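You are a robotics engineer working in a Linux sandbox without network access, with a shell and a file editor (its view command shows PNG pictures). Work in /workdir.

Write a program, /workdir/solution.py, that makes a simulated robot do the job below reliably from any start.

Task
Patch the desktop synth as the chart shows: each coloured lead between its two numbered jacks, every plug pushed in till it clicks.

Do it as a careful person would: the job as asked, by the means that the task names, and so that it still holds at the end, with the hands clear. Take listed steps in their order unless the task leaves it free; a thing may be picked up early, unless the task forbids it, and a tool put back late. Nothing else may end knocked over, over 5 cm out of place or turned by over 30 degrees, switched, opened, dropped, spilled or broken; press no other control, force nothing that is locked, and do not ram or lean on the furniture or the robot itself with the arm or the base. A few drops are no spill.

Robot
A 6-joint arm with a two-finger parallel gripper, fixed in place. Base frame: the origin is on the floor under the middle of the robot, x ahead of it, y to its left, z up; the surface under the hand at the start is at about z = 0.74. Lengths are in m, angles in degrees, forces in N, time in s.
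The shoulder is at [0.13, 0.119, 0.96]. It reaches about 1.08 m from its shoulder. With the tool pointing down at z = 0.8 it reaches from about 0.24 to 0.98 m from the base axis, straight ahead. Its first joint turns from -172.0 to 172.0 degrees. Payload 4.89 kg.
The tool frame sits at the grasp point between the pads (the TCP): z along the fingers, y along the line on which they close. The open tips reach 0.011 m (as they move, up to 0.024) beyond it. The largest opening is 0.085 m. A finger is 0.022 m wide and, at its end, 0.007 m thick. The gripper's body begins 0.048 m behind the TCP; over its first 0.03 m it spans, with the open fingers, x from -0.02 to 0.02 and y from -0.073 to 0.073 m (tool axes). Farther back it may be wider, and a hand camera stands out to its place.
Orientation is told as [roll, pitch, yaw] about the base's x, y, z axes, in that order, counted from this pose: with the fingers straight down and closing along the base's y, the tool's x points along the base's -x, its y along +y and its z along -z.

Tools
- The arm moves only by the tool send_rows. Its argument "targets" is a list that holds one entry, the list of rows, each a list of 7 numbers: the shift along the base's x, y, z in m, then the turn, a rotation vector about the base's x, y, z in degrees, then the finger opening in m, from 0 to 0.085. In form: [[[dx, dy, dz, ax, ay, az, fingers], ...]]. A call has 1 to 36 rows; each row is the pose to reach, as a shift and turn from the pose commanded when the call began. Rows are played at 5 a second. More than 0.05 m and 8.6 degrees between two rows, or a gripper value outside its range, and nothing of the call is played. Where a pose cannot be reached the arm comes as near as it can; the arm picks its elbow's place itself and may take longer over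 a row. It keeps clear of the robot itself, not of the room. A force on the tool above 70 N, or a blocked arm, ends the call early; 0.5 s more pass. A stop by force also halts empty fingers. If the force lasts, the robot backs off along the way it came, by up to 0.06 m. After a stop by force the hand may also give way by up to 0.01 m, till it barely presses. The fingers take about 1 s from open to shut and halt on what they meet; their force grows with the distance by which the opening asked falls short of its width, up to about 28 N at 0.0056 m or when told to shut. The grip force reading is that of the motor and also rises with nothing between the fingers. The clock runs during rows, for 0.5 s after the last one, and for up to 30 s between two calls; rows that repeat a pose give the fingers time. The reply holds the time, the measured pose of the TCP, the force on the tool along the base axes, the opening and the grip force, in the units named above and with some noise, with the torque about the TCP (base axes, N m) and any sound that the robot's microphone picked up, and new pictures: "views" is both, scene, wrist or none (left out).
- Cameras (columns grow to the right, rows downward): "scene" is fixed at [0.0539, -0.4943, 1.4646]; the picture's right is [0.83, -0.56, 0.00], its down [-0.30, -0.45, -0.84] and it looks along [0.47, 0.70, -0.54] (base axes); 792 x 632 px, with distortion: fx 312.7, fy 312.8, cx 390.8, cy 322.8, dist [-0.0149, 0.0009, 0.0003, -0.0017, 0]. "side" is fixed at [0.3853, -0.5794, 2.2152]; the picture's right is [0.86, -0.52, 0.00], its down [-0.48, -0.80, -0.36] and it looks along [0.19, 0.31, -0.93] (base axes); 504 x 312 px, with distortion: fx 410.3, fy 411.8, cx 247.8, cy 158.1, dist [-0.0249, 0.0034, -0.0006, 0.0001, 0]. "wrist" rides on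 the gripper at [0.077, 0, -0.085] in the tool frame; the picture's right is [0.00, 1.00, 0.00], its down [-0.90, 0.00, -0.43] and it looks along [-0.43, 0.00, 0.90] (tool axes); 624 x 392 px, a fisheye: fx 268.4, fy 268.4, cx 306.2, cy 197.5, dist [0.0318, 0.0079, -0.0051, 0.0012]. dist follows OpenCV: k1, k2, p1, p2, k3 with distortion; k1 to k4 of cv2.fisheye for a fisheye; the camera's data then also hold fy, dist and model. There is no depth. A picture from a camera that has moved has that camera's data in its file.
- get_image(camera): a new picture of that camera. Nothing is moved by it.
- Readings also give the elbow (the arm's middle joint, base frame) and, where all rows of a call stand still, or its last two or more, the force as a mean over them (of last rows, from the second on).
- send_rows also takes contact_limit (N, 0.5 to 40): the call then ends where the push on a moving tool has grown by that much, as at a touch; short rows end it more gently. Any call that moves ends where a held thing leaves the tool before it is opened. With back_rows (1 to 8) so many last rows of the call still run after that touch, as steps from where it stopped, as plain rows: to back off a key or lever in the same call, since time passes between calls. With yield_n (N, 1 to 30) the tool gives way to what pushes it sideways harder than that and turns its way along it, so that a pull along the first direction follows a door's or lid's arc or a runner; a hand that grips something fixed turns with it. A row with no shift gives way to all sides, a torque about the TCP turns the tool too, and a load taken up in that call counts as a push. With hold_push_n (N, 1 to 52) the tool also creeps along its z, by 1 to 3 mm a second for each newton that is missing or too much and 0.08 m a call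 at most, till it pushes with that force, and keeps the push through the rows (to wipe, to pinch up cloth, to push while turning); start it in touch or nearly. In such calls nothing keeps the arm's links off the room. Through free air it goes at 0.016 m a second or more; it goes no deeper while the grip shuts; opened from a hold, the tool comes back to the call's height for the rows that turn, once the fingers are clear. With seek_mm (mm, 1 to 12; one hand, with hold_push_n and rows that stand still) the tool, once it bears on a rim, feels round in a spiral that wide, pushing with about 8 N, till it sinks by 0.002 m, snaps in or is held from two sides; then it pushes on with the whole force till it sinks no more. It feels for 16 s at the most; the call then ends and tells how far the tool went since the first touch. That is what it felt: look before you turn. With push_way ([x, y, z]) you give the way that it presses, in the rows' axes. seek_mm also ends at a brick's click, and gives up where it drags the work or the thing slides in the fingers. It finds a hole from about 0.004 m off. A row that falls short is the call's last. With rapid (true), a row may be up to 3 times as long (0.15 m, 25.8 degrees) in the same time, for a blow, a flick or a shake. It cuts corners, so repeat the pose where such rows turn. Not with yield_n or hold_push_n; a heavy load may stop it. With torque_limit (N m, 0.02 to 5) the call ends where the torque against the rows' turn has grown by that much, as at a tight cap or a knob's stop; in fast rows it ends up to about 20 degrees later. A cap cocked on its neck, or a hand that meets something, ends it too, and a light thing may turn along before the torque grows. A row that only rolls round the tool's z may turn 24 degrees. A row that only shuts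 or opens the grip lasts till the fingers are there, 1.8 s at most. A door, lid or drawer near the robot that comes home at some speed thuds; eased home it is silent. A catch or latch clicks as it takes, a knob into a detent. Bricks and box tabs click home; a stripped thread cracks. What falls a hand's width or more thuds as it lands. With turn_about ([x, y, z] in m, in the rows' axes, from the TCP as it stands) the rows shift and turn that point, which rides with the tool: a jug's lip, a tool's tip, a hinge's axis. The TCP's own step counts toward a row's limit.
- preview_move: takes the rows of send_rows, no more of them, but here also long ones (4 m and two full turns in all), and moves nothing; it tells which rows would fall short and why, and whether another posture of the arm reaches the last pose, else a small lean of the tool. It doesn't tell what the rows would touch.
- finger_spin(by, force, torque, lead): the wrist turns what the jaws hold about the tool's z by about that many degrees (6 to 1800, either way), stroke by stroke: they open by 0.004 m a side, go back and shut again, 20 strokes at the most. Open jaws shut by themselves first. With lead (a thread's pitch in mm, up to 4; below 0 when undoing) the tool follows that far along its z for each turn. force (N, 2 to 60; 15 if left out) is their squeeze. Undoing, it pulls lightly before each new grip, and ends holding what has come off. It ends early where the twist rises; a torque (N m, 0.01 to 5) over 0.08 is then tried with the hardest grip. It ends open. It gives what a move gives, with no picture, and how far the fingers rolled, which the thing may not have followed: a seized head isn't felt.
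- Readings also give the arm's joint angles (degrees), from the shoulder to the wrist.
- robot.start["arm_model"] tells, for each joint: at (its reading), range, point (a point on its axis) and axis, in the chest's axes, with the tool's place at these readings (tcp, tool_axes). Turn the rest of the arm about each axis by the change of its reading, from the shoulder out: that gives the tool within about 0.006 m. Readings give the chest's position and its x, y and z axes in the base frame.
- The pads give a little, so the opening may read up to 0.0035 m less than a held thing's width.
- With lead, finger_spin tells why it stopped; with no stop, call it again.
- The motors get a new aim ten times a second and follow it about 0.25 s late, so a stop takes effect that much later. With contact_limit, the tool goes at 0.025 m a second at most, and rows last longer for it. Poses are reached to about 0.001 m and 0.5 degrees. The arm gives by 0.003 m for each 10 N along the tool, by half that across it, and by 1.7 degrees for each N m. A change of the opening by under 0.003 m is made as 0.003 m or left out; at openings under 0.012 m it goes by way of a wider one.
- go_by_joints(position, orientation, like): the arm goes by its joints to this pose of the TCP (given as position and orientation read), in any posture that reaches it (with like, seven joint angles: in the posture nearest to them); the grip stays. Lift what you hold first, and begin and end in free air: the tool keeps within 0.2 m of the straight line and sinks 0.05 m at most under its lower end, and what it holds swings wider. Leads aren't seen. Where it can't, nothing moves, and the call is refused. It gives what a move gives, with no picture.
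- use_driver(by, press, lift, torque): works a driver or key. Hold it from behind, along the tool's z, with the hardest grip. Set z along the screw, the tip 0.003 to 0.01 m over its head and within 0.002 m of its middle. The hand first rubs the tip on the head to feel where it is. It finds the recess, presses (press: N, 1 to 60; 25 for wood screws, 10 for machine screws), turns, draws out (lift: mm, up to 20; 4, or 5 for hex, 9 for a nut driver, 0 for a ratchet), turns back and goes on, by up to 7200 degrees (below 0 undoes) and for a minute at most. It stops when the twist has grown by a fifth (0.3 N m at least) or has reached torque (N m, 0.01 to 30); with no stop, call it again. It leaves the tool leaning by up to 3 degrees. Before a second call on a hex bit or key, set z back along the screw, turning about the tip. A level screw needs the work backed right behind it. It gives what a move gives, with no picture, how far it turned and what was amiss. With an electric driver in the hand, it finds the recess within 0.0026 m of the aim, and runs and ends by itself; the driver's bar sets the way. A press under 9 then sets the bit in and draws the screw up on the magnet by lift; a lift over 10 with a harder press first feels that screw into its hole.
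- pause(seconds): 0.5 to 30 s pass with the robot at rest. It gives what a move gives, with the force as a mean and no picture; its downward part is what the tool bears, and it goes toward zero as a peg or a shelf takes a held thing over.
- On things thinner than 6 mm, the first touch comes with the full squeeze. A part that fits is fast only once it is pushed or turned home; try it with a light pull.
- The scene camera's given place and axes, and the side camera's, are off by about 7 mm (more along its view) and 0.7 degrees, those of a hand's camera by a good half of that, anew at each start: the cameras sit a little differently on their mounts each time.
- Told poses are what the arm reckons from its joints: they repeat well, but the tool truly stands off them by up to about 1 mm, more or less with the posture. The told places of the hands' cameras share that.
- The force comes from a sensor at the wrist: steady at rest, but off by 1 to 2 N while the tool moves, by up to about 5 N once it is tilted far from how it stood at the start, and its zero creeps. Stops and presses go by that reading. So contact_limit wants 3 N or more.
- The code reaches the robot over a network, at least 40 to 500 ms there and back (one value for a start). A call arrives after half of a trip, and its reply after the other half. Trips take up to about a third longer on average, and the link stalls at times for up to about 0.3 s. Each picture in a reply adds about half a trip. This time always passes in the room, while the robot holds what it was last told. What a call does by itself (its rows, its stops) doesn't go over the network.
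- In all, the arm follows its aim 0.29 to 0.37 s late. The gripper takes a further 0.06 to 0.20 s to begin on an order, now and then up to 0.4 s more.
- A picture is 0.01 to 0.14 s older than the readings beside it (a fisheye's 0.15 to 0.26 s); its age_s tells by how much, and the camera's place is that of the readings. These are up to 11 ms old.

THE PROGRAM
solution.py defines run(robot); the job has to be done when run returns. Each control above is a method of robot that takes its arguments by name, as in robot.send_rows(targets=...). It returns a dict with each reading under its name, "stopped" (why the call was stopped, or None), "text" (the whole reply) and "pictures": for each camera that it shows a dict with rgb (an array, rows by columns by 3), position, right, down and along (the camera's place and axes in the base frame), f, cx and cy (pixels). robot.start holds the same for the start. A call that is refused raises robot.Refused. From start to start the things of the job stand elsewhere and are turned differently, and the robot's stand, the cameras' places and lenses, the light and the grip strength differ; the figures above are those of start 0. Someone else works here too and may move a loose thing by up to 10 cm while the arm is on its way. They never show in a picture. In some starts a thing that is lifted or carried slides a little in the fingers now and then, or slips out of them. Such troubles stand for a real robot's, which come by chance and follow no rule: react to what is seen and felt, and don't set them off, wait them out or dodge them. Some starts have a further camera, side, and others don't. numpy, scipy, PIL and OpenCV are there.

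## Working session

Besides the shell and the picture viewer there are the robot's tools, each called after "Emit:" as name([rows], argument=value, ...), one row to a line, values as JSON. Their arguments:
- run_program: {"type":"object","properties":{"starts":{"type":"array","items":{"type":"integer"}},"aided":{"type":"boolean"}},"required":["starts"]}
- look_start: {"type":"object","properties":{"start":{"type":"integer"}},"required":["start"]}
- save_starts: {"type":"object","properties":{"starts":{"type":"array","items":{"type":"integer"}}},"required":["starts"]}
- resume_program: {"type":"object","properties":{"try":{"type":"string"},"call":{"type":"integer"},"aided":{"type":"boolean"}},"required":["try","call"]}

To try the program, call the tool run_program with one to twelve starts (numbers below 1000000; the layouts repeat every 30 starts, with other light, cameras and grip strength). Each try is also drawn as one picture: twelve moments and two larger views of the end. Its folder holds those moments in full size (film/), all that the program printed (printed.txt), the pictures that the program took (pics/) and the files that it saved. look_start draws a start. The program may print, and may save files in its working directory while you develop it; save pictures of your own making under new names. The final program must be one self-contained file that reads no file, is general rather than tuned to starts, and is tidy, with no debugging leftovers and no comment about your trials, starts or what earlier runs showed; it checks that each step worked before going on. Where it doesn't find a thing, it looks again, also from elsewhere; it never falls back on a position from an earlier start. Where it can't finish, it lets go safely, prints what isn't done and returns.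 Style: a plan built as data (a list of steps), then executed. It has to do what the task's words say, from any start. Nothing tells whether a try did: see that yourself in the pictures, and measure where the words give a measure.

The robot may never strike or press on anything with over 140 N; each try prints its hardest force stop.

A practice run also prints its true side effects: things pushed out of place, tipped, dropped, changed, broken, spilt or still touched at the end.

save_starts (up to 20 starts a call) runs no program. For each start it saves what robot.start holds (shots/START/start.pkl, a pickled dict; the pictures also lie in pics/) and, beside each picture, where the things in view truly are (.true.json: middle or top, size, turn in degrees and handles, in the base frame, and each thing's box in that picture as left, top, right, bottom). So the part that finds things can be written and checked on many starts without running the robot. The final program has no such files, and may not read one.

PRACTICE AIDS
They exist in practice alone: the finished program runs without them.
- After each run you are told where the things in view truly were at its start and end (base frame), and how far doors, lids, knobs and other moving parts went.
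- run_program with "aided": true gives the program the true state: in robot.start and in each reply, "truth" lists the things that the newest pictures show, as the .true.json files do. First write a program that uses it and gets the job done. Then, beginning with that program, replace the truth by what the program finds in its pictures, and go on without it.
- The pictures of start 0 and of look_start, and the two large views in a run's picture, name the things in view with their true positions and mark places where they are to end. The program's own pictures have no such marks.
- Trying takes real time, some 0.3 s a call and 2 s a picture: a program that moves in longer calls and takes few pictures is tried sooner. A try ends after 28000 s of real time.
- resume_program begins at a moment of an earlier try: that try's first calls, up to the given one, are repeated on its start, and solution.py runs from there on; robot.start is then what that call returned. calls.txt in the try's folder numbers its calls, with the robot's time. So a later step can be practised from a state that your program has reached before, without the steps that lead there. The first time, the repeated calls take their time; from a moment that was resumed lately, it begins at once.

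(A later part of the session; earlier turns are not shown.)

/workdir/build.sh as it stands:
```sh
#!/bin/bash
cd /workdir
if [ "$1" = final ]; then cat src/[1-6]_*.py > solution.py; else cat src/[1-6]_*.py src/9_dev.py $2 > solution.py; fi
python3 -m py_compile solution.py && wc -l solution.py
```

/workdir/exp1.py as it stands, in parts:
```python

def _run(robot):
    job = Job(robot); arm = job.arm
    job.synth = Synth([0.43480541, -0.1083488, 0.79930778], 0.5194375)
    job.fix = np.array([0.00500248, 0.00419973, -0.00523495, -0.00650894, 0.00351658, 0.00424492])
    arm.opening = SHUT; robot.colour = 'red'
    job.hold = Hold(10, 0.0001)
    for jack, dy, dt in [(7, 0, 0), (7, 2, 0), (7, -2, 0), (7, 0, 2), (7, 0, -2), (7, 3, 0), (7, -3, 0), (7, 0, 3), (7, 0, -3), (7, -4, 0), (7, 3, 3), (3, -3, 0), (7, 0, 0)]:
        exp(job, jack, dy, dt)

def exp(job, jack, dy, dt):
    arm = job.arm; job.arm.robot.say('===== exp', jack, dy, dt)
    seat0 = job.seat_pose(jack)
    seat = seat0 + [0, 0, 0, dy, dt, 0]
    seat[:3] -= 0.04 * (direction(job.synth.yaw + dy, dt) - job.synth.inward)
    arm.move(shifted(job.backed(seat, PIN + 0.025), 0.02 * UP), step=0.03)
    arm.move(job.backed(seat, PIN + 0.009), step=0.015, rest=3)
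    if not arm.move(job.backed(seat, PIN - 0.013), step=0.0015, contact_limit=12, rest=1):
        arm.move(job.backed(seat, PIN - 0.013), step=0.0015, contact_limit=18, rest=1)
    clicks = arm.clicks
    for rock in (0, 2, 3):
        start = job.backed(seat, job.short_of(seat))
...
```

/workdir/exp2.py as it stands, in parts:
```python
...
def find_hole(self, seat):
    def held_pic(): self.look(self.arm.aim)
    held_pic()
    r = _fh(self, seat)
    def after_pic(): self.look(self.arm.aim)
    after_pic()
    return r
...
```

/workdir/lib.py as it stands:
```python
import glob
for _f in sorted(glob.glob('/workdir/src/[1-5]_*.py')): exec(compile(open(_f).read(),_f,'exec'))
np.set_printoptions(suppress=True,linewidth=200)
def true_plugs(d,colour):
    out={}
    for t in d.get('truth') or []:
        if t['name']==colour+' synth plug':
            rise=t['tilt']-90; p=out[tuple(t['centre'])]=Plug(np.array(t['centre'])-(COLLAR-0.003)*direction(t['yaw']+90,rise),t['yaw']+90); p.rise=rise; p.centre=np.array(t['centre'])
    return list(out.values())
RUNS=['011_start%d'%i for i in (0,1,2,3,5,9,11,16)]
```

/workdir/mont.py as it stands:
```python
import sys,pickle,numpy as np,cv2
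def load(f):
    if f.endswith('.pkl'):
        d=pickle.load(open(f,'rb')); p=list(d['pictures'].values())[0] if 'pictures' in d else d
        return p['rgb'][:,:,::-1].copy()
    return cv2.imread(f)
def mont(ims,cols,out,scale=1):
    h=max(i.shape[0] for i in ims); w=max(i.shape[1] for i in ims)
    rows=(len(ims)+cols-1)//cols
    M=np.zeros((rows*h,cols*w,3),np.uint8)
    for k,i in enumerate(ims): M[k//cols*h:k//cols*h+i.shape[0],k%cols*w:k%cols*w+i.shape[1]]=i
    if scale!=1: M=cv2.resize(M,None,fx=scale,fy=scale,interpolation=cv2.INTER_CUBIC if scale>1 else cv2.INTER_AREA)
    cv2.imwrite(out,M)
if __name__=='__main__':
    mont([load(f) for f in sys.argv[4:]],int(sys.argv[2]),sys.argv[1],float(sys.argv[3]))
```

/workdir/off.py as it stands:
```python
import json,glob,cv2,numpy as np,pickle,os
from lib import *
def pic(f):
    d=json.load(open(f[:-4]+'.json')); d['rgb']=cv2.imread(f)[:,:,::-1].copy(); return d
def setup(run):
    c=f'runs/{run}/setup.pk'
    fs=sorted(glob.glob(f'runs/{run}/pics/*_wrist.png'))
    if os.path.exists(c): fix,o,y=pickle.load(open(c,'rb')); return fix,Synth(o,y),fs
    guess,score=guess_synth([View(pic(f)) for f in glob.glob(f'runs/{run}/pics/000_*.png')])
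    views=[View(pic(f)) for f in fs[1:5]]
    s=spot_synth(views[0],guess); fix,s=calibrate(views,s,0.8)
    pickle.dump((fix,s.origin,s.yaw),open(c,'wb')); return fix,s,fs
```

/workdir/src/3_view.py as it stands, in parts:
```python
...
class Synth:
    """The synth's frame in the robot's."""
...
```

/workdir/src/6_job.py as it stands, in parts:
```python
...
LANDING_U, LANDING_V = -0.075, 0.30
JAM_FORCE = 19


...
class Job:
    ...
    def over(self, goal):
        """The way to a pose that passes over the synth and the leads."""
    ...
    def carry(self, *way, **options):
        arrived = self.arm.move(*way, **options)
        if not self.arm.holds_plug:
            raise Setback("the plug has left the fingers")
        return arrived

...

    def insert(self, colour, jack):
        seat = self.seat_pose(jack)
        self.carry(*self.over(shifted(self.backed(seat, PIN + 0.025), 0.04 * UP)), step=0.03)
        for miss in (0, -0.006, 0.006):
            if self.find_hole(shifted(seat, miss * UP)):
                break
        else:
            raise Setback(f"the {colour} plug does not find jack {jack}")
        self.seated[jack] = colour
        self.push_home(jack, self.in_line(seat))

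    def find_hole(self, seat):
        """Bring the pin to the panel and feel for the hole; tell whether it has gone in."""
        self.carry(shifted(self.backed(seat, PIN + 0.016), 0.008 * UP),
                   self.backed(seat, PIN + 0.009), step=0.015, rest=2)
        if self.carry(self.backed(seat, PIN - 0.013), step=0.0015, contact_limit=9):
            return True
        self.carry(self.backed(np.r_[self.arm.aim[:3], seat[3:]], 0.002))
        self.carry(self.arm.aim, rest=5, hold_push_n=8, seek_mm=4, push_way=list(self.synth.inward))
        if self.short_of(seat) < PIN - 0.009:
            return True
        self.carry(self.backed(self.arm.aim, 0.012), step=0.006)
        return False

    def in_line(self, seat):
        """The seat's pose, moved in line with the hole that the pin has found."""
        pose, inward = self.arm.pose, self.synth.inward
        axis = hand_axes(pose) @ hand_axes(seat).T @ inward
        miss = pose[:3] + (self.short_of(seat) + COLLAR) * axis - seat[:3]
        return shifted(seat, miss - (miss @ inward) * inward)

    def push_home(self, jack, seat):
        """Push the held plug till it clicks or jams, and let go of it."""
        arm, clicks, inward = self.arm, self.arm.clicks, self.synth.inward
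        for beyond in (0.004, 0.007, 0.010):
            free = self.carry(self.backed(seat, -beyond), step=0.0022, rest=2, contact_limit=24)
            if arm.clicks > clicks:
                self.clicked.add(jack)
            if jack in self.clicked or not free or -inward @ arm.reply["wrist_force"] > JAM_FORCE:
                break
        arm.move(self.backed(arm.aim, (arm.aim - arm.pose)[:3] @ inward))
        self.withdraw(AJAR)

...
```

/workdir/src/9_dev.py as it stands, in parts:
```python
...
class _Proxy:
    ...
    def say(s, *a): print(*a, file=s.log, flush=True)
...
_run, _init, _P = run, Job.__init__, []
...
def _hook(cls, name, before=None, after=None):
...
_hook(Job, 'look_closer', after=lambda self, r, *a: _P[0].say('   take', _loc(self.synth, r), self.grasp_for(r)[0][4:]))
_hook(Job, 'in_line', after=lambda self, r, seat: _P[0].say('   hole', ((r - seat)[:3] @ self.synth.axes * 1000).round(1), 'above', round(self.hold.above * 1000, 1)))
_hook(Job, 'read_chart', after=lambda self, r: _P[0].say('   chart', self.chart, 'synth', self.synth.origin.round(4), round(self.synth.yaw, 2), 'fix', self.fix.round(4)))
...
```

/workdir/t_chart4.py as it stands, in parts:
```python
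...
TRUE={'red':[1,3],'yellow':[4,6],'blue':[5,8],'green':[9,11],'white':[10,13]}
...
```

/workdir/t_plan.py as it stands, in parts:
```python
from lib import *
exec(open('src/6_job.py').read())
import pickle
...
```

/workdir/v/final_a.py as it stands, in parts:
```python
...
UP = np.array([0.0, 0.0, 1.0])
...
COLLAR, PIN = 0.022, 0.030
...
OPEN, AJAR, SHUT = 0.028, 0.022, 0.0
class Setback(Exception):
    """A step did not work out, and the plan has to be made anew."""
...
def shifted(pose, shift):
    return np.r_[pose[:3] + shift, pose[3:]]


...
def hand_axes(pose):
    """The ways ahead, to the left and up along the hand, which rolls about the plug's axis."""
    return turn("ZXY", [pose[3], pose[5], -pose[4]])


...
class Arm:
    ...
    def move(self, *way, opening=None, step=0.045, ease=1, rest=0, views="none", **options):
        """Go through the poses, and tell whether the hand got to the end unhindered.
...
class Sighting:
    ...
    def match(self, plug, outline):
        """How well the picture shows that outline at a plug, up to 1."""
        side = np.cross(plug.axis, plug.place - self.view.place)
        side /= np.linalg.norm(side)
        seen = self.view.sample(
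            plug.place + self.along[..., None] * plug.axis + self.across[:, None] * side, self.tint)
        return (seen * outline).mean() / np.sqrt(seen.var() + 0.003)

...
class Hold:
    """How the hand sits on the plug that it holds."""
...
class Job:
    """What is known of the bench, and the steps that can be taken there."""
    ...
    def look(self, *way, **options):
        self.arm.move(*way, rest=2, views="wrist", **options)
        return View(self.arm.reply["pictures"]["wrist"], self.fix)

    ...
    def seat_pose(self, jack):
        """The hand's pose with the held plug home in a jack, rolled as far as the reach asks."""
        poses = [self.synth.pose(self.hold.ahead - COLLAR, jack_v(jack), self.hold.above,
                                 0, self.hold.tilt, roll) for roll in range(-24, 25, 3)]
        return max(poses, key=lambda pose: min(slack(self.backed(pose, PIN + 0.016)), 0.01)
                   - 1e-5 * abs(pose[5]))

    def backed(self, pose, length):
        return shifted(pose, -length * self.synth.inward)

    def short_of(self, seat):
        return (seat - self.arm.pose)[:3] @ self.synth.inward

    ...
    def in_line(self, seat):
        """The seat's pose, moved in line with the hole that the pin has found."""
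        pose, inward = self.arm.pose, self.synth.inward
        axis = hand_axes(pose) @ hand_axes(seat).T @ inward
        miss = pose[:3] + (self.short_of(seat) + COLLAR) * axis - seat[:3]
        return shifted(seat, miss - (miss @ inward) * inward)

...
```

View /workdir/v/a.png

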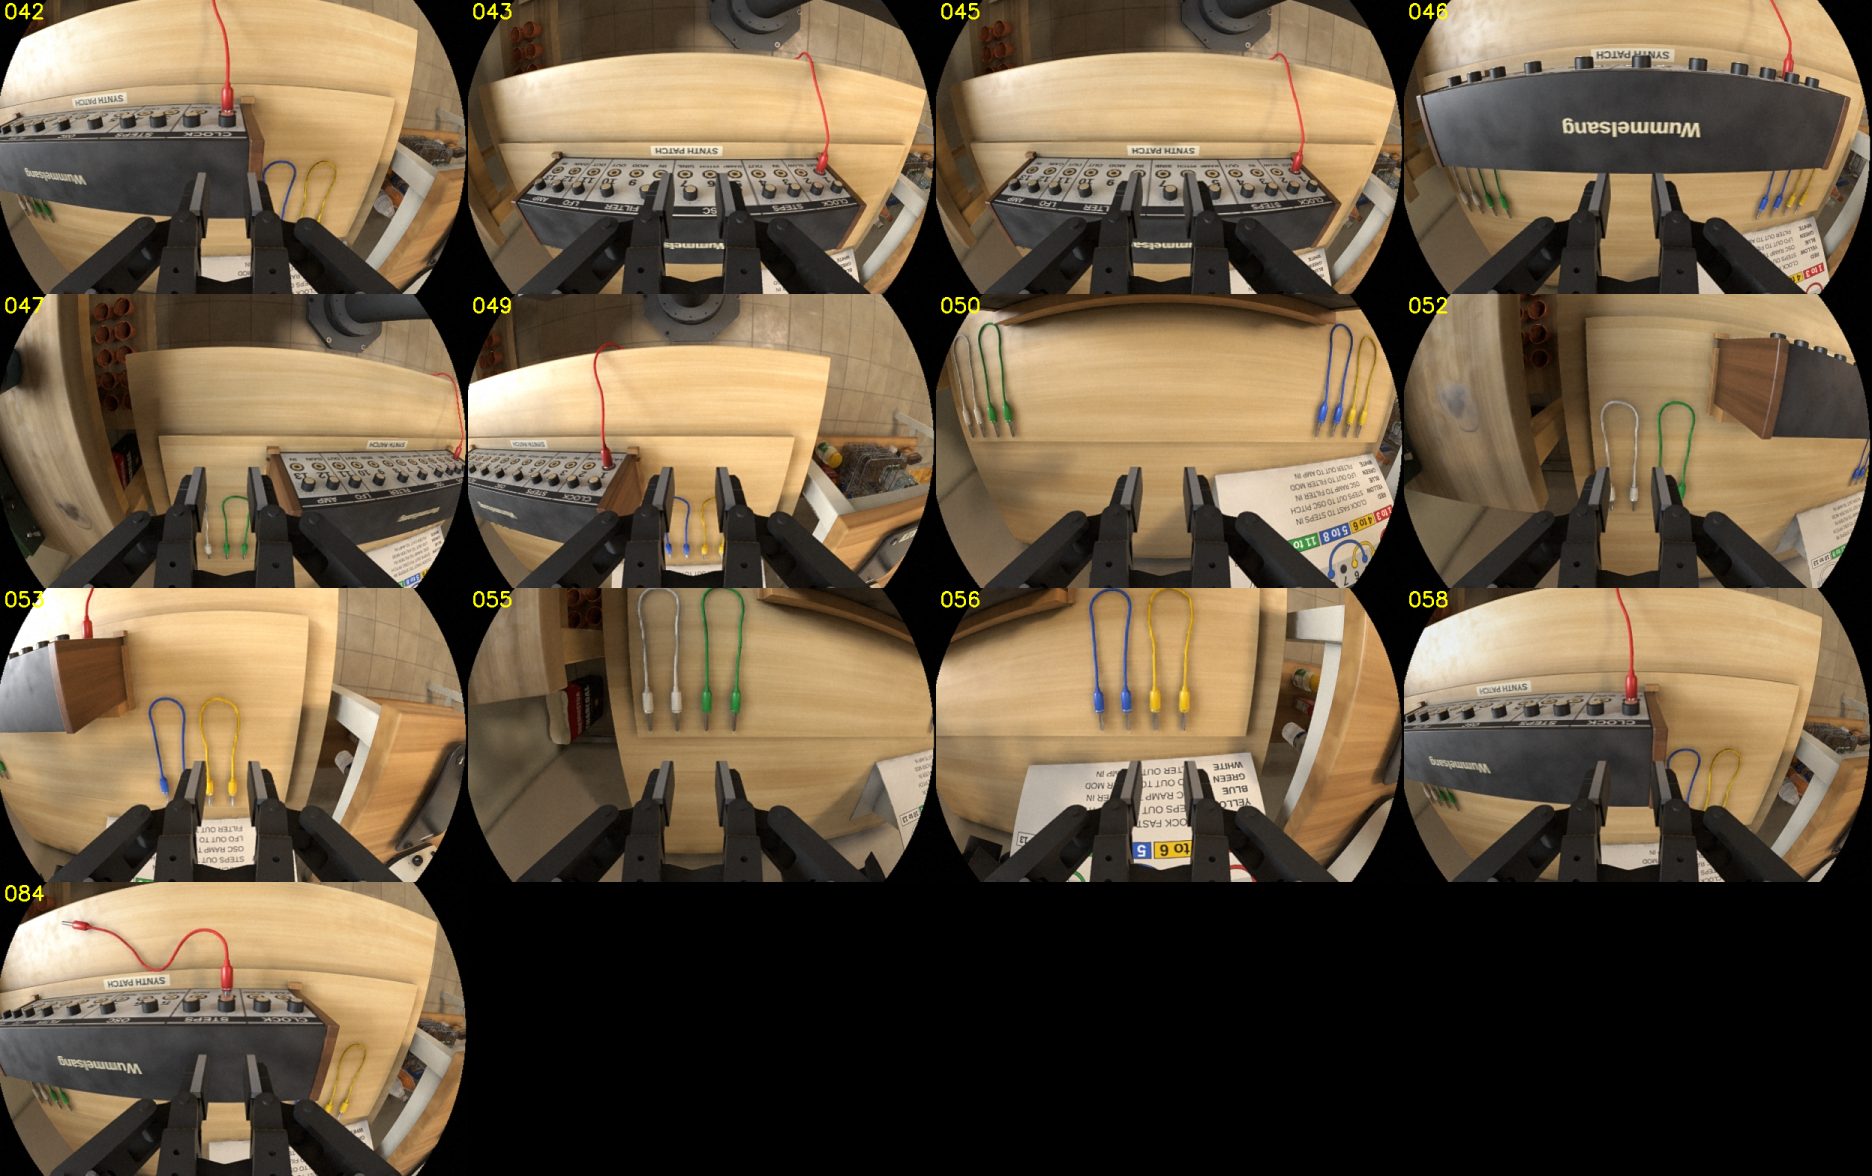

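```bash
cd /workdir && python3 -c "
from off import *
fix,s,fs=setup('017_start72'); print(list(map(float,fix.round(5))),list(map(float,s.origin.round(5))),s.yaw)" | tee /tmp/s72.txt
python3 - <<'E'
t=open('/tmp/s72.txt').read().strip().replace('] [','], [').replace('] ','], ')
open('/workdir/exp3.py','w').write('''
def _run(robot):
    job = Job(robot); arm = job.arm
    fix, o, y = %s
    job.synth = Synth(o, y); job.fix = np.array(fix)
    arm.opening = SHUT; robot.colour = 'blue'
    job.hold = Hold(10, 0.0001)
    job.look(arm.aim)
    seat = job.seat_pose(5)
    for miss in (0, -0.006, 0.006):
        r = job.find_hole(shifted(seat, miss * UP)); robot.say('found', r)
        job.look(arm.aim)
        if r:
            s2 = job.in_line(seat); mid = job.backed(s2, job.short_of(s2))
            def exp():
                for d in (0, 1, -1, 2, -2, 3, -3, 0):
                    arm.move(shifted(mid, d * 0.001 * job.synth.left), rest=3)
            exp(); job.look(arm.aim)
            break
''' % t)
E
./build.sh dev exp3.py
```

```text
[0.00241, -0.00014, -0.00169, -0.00424, 0.00224, -0.00234] [0.42202, -0.3036, 0.79999] -0.21814488712864136
1159 solution.py
```

Emit:
resume_program(try="017_start72", call=147, aided=true)

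```text
start 72: the program ran to its end; ended at 419 s after 21 calls; force stops 0; side effects: ds blue a is still touched; picture: runs/019_start72/film.png
truly, at the start (base frame, m): red synth lead middle [0.578, 0.143, 0.758]; red synth plug middle [0.681, 0.163, 0.762], turned -90.0 degrees; red synth plug middle [0.681, 0.123, 0.762], turned -90.0 degrees; yellow synth lead middle [0.578, 0.063, 0.758]; yellow synth plug middle [0.681, 0.083, 0.762], turned -90.0 degrees; yellow synth plug middle [0.68, 0.043, 0.762], turned -90.0 degrees; blue synth lead middle [0.577, -0.016, 0.758]; blue synth plug middle [0.68, 0.003, 0.762], turned -90.0 degrees; blue synth plug middle [0.68, -0.037, 0.762], turned -90.0 degrees; green synth lead middle [0.574, -0.589, 0.758]; green synth plug middle [0.678, -0.569, 0.762], turned -90.0 degrees; green synth plug middle [0.677, -0.609, 0.762], turned -90.0 degrees; white synth lead middle [0.573, -0.671, 0.758]; white synth plug middle [0.677, -0.651, 0.762], turned -90.0 degrees; white synth plug middle [0.677, -0.691, 0.762], turned -90.0 degrees; desktop synth middle [0.46, -0.304, 0.821], turned -90.0 degrees
truly, at the end (base frame, m): red synth lead middle [0.333, -0.148, 0.774]; red synth plug middle [0.42, -0.1, 0.8], turned -90.0 degrees; red synth plug middle [0.42, -0.168, 0.8], turned -91.0 degrees; yellow synth lead middle [0.324, -0.233, 0.771]; yellow synth plug middle [0.42, -0.202, 0.8], turned -90.0 degrees; yellow synth plug middle [0.419, -0.27, 0.8], turned -90.0 degrees; blue synth lead middle [0.289, -0.27, 0.749]; blue synth plug middle [0.395, -0.231, 0.811], turned -74.0 degrees; blue synth plug middle [0.315, -0.403, 0.747], turned -154.0 degrees; green synth lead middle [0.574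, -0.589, 0.758]; green synth plug middle [0.678, -0.569, 0.762], turned -90.0 degrees; green synth plug middle [0.677, -0.609, 0.762], turned -90.0 degrees; white synth lead middle [0.573, -0.671, 0.758]; white synth plug middle [0.677, -0.651, 0.762], turned -90.0 degrees; white synth plug middle [0.677, -0.691, 0.762], turned -90.0 degrees; desktop synth middle [0.46, -0.304, 0.821], turned -90.0 degrees
truly, parts that move: kitchen scale tare button slides from 0 (shut) to 2 (open) mm: -0 at the start, -0 to -0 on the way, -0 at the end; heated propagator lamp switch turns from 0 (shut) to 48 (open) degrees: -0 at the start, -0 to -0 on the way, -0 at the end
```

```bash
cd /workdir && cat runs/019_start72/log.txt | sed -E 's/\[ */[/g; s/  */ /g' | cut -c1-250; python3 mont.py v/a.png 4 0.75 runs/019_start72/[0-9]*.pkl
```

```text
1 t=354.5 _run [-77.2 68.2 39.1] -0.1 10.1 0.1 F [-1.1 0.6 1.6] w 0.0137 blue off [-0.1 -0.2 1.6] yaw 1 rise 4 PIC
2 t=356.5 _run.find_hole [-60.9 68.3 -0.1] -0.2 10.1 0.1 F [-0.6 0.5 0.8] w 0.0137 blue off [-0.4 -0.2 1.8] yaw 1 rise 4 
3 t=359.3 _run.find_hole cont [-51.2 68.2 -0.5] -0.1 9.8 0.2 F [-0.9 -0. 1. ] w 0.0137 STOP in row 11: the force on the tool changed by as much blue off [-0.1 -1.1 2.5] yaw 1 rise 3 
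4 t=360.3 _run.find_hole [-52.7 67.8 0.5] -0.1 10.1 -0.2 F [-0.1 -0. 0.5] w 0.0137 blue off [-0.6 -0.7 2.2] yaw 1 rise 4 
5 t=377.8 _run.find_hole hold,seek,push [-46.8 72.3 -1. ] 0.0 9.4 -0.6 F [-8. 0.6 0.4] w 0.0129 blue off [-1.2 -2.1 2.5] yaw 7 rise 20 
6 t=379.1 _run.find_hole [-56.1 72. 1.9] 0.2 10.2 -0.7 F [0.4 0. 1.4] w 0.0129 blue off [-1.9 -3.1 2.6] yaw 8 rise 20 
found False
7 t=380.4 _run [-56. 71.9 1.9] 0.1 10.2 -0.7 F [0.3 0. 1.4] w 0.0129 blue off [-2. -3. 2.6] yaw 8 rise 20 PIC
8 t=382.0 _run.find_hole [-56.7 70.1 -4.9] 0.2 9.8 -0.4 F [-0.3 0.2 1.2] w 0.0129 blue off [-1.3 -3.2 2.4] yaw 8 rise 20 
9 t=384.8 _run.find_hole cont [-46.7 69. -5. ] 0.2 9.8 -0.4 F [-1.9 0.1 1.4] w 0.0129 STOP in row 11: the force on the tool changed by as much blue off [-2.3 -2. 2.5] yaw 8 rise 20 
10 t=385.8 _run.find_hole [-48.1 69.1 -5.1] 0.1 10.1 0.0 F [-0.6 0.4 0.8] w 0.0129 blue off [-1.8 -3.2 2.3] yaw 8 rise 21 
11 t=403.3 _run.find_hole hold,seek,push [-36.9 72.7 -4.6] -0.1 9.8 -0.2 F [-7.7 0.6 -0.3] w 0.0129 blue off [-3.7 -3.8 2.7] yaw 14 rise 39 
found True
12 t=404.6 _run [-36.9 72.5 -4.5] -0.1 9.8 -0.3 F [-7.6 0.4 -3.5] w 0.0129 blue off [-3.7 -3.7 2.6] yaw 14 rise 39 PIC
 hole [0. 4.5 -4.7] above 0.1
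13 t=406.2 _run.exp [-34.1 73.2 -6.4] -0.5 9.7 -0.1 F [-17.9 -3.7 -8.8] T [-0.06 -0.04 -0.18] w 0.0129 blue off [-3.8 -4.4 2.7] yaw 16 rise 42 
14 t=407.9 _run.exp [-33.8 73.5 -4.9] -0.1 10.2 0.1 F [-13.5 -2.3 -7.6] T [-0.05 -0.11 -0.15] w 0.0129 blue off [-3.9 -3.6 2.9] yaw 15 rise 43 
15 t=409.4 _run.exp [-33.9 72.9 -3.9] 0.2 10.2 -0.2 F [-8.6 0.9 -5.5] T [-0.19 -0.03 -0.04] w 0.0129 blue off [-3.8 -4.3 2.9] yaw 16 rise 43 
16 t=411.0 _run.exp [-33.8 74.4 -2.4] 0.1 10.5 -0.3 F [-3.8 -0.8 -1.4] T [-0.08 -0.13 -0.08] w 0.0129 blue off [-3.9 -3.7 2.4] yaw 16 rise 43 
17 t=412.5 _run.exp [-34.1 70.6 -3.5] 0.1 10.1 0.1 F [-0.3 0.4 0.9] T [-0.07 0.02 -0.01] w 0.0129 blue off [-4.6 -4. 2.5] yaw 16 rise 43 
18 t=414.0 _run.exp [-35.9 75.3 -3.4] 0.1 10.1 0.1 F [-0.5 -0.1 0.8] T [-0.04 -0.06 -0.03] w 0.0129 blue off [-3.8 -3.7 2.4] yaw 16 rise 43 
19 t=415.6 _run.exp [-36.5 69.5 -4. ] 0.1 10.1 0.1 F [-0.6 0.4 0.5] T [-0.01 -0.09 -0.01] w 0.0129 blue off [-4.2 -3.9 3. ] yaw 16 rise 43 
20 t=417.1 _run.exp [-36.8 72.5 -4.8] 0.1 10.1 0.1 F [-1.3 0.6 1.3] T [-0.06 -0.14 -0.01] w 0.0129 blue off [-3.9 -3.9 2.8] yaw 16 rise 43 
21 t=418.6 _run [-36.8 72.5 -4.8] 0.1 10.1 0.1 F [-1.3 0.6 1.2] w 0.0129 blue off [-3.9 -3.9 2.8] yaw 16 rise 43 PIC
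END 0 t 418.6 cpu 1
```

View /workdir/v/a.png

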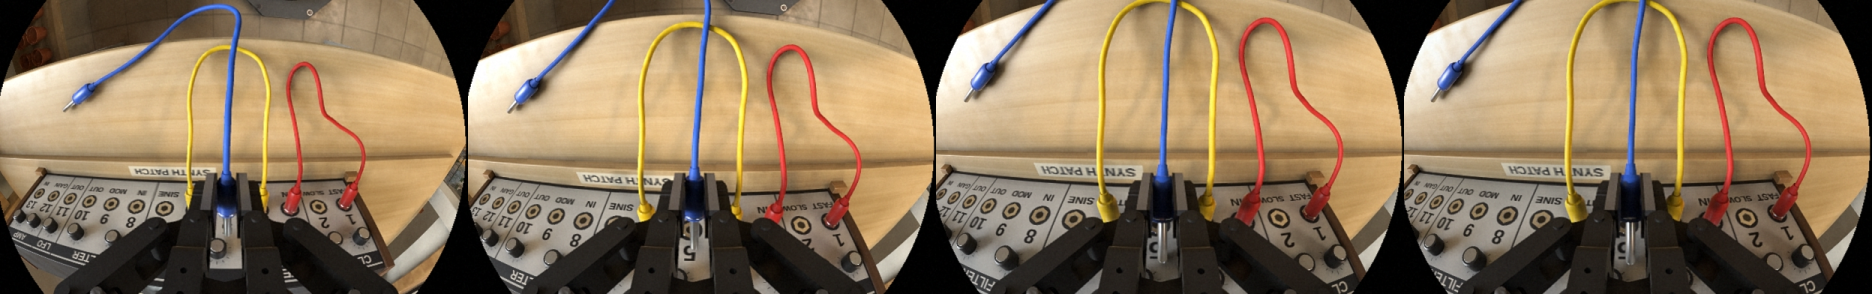

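```bash
cd /workdir && python3 - <<'E'
import glob,re,numpy as np
R=[]
for d in sorted(glob.glob('runs/01[568]_*')):
    L=open(d+'/log.txt').read().split('\n'); dv=[];dh=[];hv=[];hh=[]
    for l in L:
        m=re.match(r'   gap (\d+) .*TRUE \[\(\[(-?\d+), (-?\d+), (-?\d+)\]',l)
        if m and abs(int(m[4]))<4: dv.append(int(m[3])-(7-int(m[1]))*34); dh.append(int(m[4]))
        if l.startswith('   hole'):
            x=[float(x) for x in re.findall(r'-?\d+\.\d*',l)[:4]]; hv.append(x[1]); hh.append(x[2])
    R.append((np.mean(dv),np.median(hv),np.mean(dh),np.median(hh))); print(d[5:],np.round(R[-1],2))
R=np.array(R); print(R.mean(0),R.std(0),np.corrcoef(R[:,0],R[:,1])[0,1])
E
```

```text
015_start30 [-1.   -0.35  0.96  0.  ]
015_start31 [ 0.   -0.05  1.   -0.35]
015_start32 [-0.8   0.25  1.   -0.2 ]
015_start35 [-0.57 -0.4   1.    0.15]
015_start39 [0.  0.1 1.  0. ]
015_start41 [-1.4  -0.65  1.   -0.05]
015_start42 [ 0.  -0.4  1.   0.2]
015_start46 [-1.   -0.8   1.    0.25]
015_start49 [-1.   -0.55  1.    0.1 ]
015_start52 [-1.   -0.95  1.    0.2 ]
015_start53 [-1.29 -0.9   1.    0.05]
015_start58 [-1.  -0.6  1.   0. ]
016_start33 [-1.   -0.7   1.    0.45]
016_start34 [-1.  -0.1  1.   0.2]
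016_start36 [0.  0.1 1.  0. ]
016_start37 [ 0.    0.15  1.   -0.05]
016_start38 [-0.12 -0.1   1.    0.  ]
016_start40 [-0.14 -0.4   0.   -0.1 ]
016_start44 [ 0.  -0.2  1.   0.3]
016_start45 [ 0.  -0.1  1.   0.2]
018_start30 [-1.  -0.5  1.   0.1]
018_start49 [-1.   -1.1   1.    0.35]
018_start58 [-1.   -0.7   1.   -0.05]
018_start72 [-1.   -0.5   1.    0.05]
018_start80 [-0.25 -0.05  1.   -0.15]
[-0.623      -0.38        0.95833333  0.066     ] [0.48887217 0.36331804 0.195789   0.17647663] 0.7002422611006164
```

```bash
cd /workdir && python3 - <<'E'
p='src/6_job.py'; s=open(p).read()
i=s.index('    def insert(self, colour, jack):'); j=s.index('    def push_home(')
s=s[:i]+'''    def insert(self, colour, jack):
        seat = self.seat_pose(jack)
        self.carry(*self.over(shifted(self.backed(seat, PIN + 0.025), 0.04 * UP)), step=0.03)
        self.carry(shifted(self.backed(seat, PIN + 0.016), 0.008 * UP),
                   self.backed(seat, PIN + 0.009), step=0.015, rest=2)
        found = any(self.probe(seat, rise) for rise in PROBES) or self.seek(seat)
        miss = self.miss(seat)
        if not (found and self.pin_is_held(shifted(seat, miss))):
            self.arm.move(self.backed(self.arm.aim, PIN + 0.015 - self.short_of(seat)), step=0.005)
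            raise Setback(f"the {colour} plug does not find jack {jack}")
        self.seated[jack] = colour
        self.synth.origin += 0.7 * (miss @ self.synth.left) * self.synth.left
        self.push_home(jack, shifted(seat, miss))

    def probe(self, seat, rise):
        """Try the hole with the hand this much higher; tell whether the pin has gone in.

        A plug that has turned in the fingers is set straight by its pin as the hand comes level.
        """
        higher = shifted(seat, rise * UP)
        if self.short_of(seat) < PIN + 0.005:
            self.carry(self.backed(self.arm.aim, PIN + 0.005 - self.short_of(seat)),
                       self.backed(higher, PIN + 0.005), step=0.004, rest=2)
        self.carry(self.backed(higher, PIN - 0.0035), self.backed(seat, PIN - 0.007),
                   self.backed(seat, PIN - 0.013), step=0.0011, rest=1, contact_limit=8)
        return self.short_of(seat) < PIN - 0.006

    def seek(self, seat):
        """Feel all round for the hole; tell whether the pin has gone in."""
        if not self.probe(seat, 0):
            self.carry(self.backed(np.r_[self.arm.aim[:3], seat[3:]], 0.002))
            self.carry(self.arm.aim, rest=5, hold_push_n=8, seek_mm=4, push_way=list(self.synth.inward))
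        return self.short_of(seat) < PIN - 0.006

    def miss(self, seat):
        """How far the hole that the pin has found lies beside where it was thought to be."""
        pose, inward = self.arm.pose, self.synth.inward
        axis = hand_axes(pose) @ hand_axes(seat).T @ inward
        miss = pose[:3] + (self.short_of(seat) + COLLAR) * axis - seat[:3]
        return miss - (miss @ inward) * inward

    def pin_is_held(self, seat):
        """Whether the pin resists being moved from side to side, as it does in a hole."""
        here, left, resistance = self.backed(seat, self.short_of(seat)), self.synth.left, 0
        for side in (1, -1):
            self.carry(shifted(here, 0.002 * side * left), rest=3, contact_limit=15)
            resistance -= side * left @ self.arm.reply["wrist_force"]
        self.carry(here)
        self.resistance = resistance
        return resistance > 3

'''+s[j:]
s=s.replace("JAM_FORCE = 19\n","PROBES = 0.002 * np.array([0, -1, -2, 1, -3, -4, 2, -5])\nJAM_FORCE = 19\n")
open(p,'w').write(s)
p='src/9_dev.py'; s=open(p).read()
s=s.replace("""_hook(Job, 'in_line', after=lambda self, r, seat: _P[0].say('   hole', ((r - seat)[:3] @ self.synth.axes * 1000).round(1), 'above', round(self.hold.above * 1000, 1)))""",
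"""_hook(Job, 'miss', after=lambda self, r, seat: _P[0].say('   hole', (r @ self.synth.axes * 1000).round(1), 'above', round(self.hold.above * 1000, 1)))""")
open(p,'w').write(s)
t=open('/tmp/s72.txt').read().strip().replace('] [','], [').replace('] ','], ')
open('/workdir/exp3.py','w').write('''
def _run(robot):
    job = Job(robot); arm = job.arm
    fix, o, y = %s
    job.synth = Synth(np.array(o) - [0, 0, 0.0007], y); job.fix = np.array(fix)
    arm.opening = SHUT; robot.colour = 'blue'
    def fake_push(self, jack, seat):
        robot.say('RESULT resistance', self.resistance, 'depth', PIN - self.short_of(seat))
        self.look(arm.aim, contact_limit=20)
        arm.move(self.backed(seat, PIN + 0.015), step=0.004, rest=2)
    Job.push_home = fake_push
    for tilt in (10, 12, 16, 22, 30, 26, 24, 24, 21, 31):
        job.hold = Hold(10, 0.0001)
        _sp = Job.seat_pose
        job.seat_pose = lambda jack: np.r_[_sp(job, jack)[:4], tilt, 0]
        robot.say('===== tilt', tilt)
        job.look(shifted(job.backed(job.seat_pose(7), PIN + 0.025), 0.04 * UP))
        try: job.insert('blue', 7)
        except Setback: pass
''' % t)
E
./build.sh dev exp3.py
```

```text
1180 solution.py
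```

Emit:
resume_program(try="017_start72", call=147, aided=true)

```text
start 72: the program ran to its end; ended at 696 s after 145 calls; force stops 0; side effects: ds blue a is still touched; picture: runs/020_start72/film.png
truly, at the start (base frame, m): red synth lead middle [0.578, 0.143, 0.758]; red synth plug middle [0.681, 0.163, 0.762], turned -90.0 degrees; red synth plug middle [0.681, 0.123, 0.762], turned -90.0 degrees; yellow synth lead middle [0.578, 0.063, 0.758]; yellow synth plug middle [0.681, 0.083, 0.762], turned -90.0 degrees; yellow synth plug middle [0.68, 0.043, 0.762], turned -90.0 degrees; blue synth lead middle [0.577, -0.016, 0.758]; blue synth plug middle [0.68, 0.003, 0.762], turned -90.0 degrees; blue synth plug middle [0.68, -0.037, 0.762], turned -90.0 degrees; green synth lead middle [0.574, -0.589, 0.758]; green synth plug middle [0.678, -0.569, 0.762], turned -90.0 degrees; green synth plug middle [0.677, -0.609, 0.762], turned -90.0 degrees; white synth lead middle [0.573, -0.671, 0.758]; white synth plug middle [0.677, -0.651, 0.762], turned -90.0 degrees; white synth plug middle [0.677, -0.691, 0.762], turned -90.0 degrees; desktop synth middle [0.46, -0.304, 0.821], turned -90.0 degrees
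truly, at the end (base frame, m): red synth lead middle [0.333, -0.148, 0.775]; red synth plug middle [0.42, -0.1, 0.8], turned -90.0 degrees; red synth plug middle [0.42, -0.168, 0.8], turned -90.0 degrees; yellow synth lead middle [0.323, -0.234, 0.773]; yellow synth plug middle [0.42, -0.202, 0.8], turned -90.0 degrees; yellow synth plug middle [0.42, -0.27, 0.8], turned -90.0 degrees; blue synth lead middle [0.27, -0.301, 0.745]; blue synth plug middle [0.366, -0.304, 0.81], turned -77.0 degrees; blue synth plug middle [0.315, -0.406, 0.747], turned -144.0 degrees; green synth lead middle [0.574, -0.589, 0.758]; green synth plug middle [0.678, -0.569, 0.762], turned -91.0 degrees; green synth plug middle [0.678, -0.609, 0.762], turned -90.0 degrees; white synth lead middle [0.574, -0.671, 0.758]; white synth plug middle [0.677, -0.651, 0.762], turned -91.0 degrees; white synth plug middle [0.677, -0.691, 0.762], turned -90.0 degrees; desktop synth middle [0.46, -0.304, 0.821], turned -90.0 degrees
```

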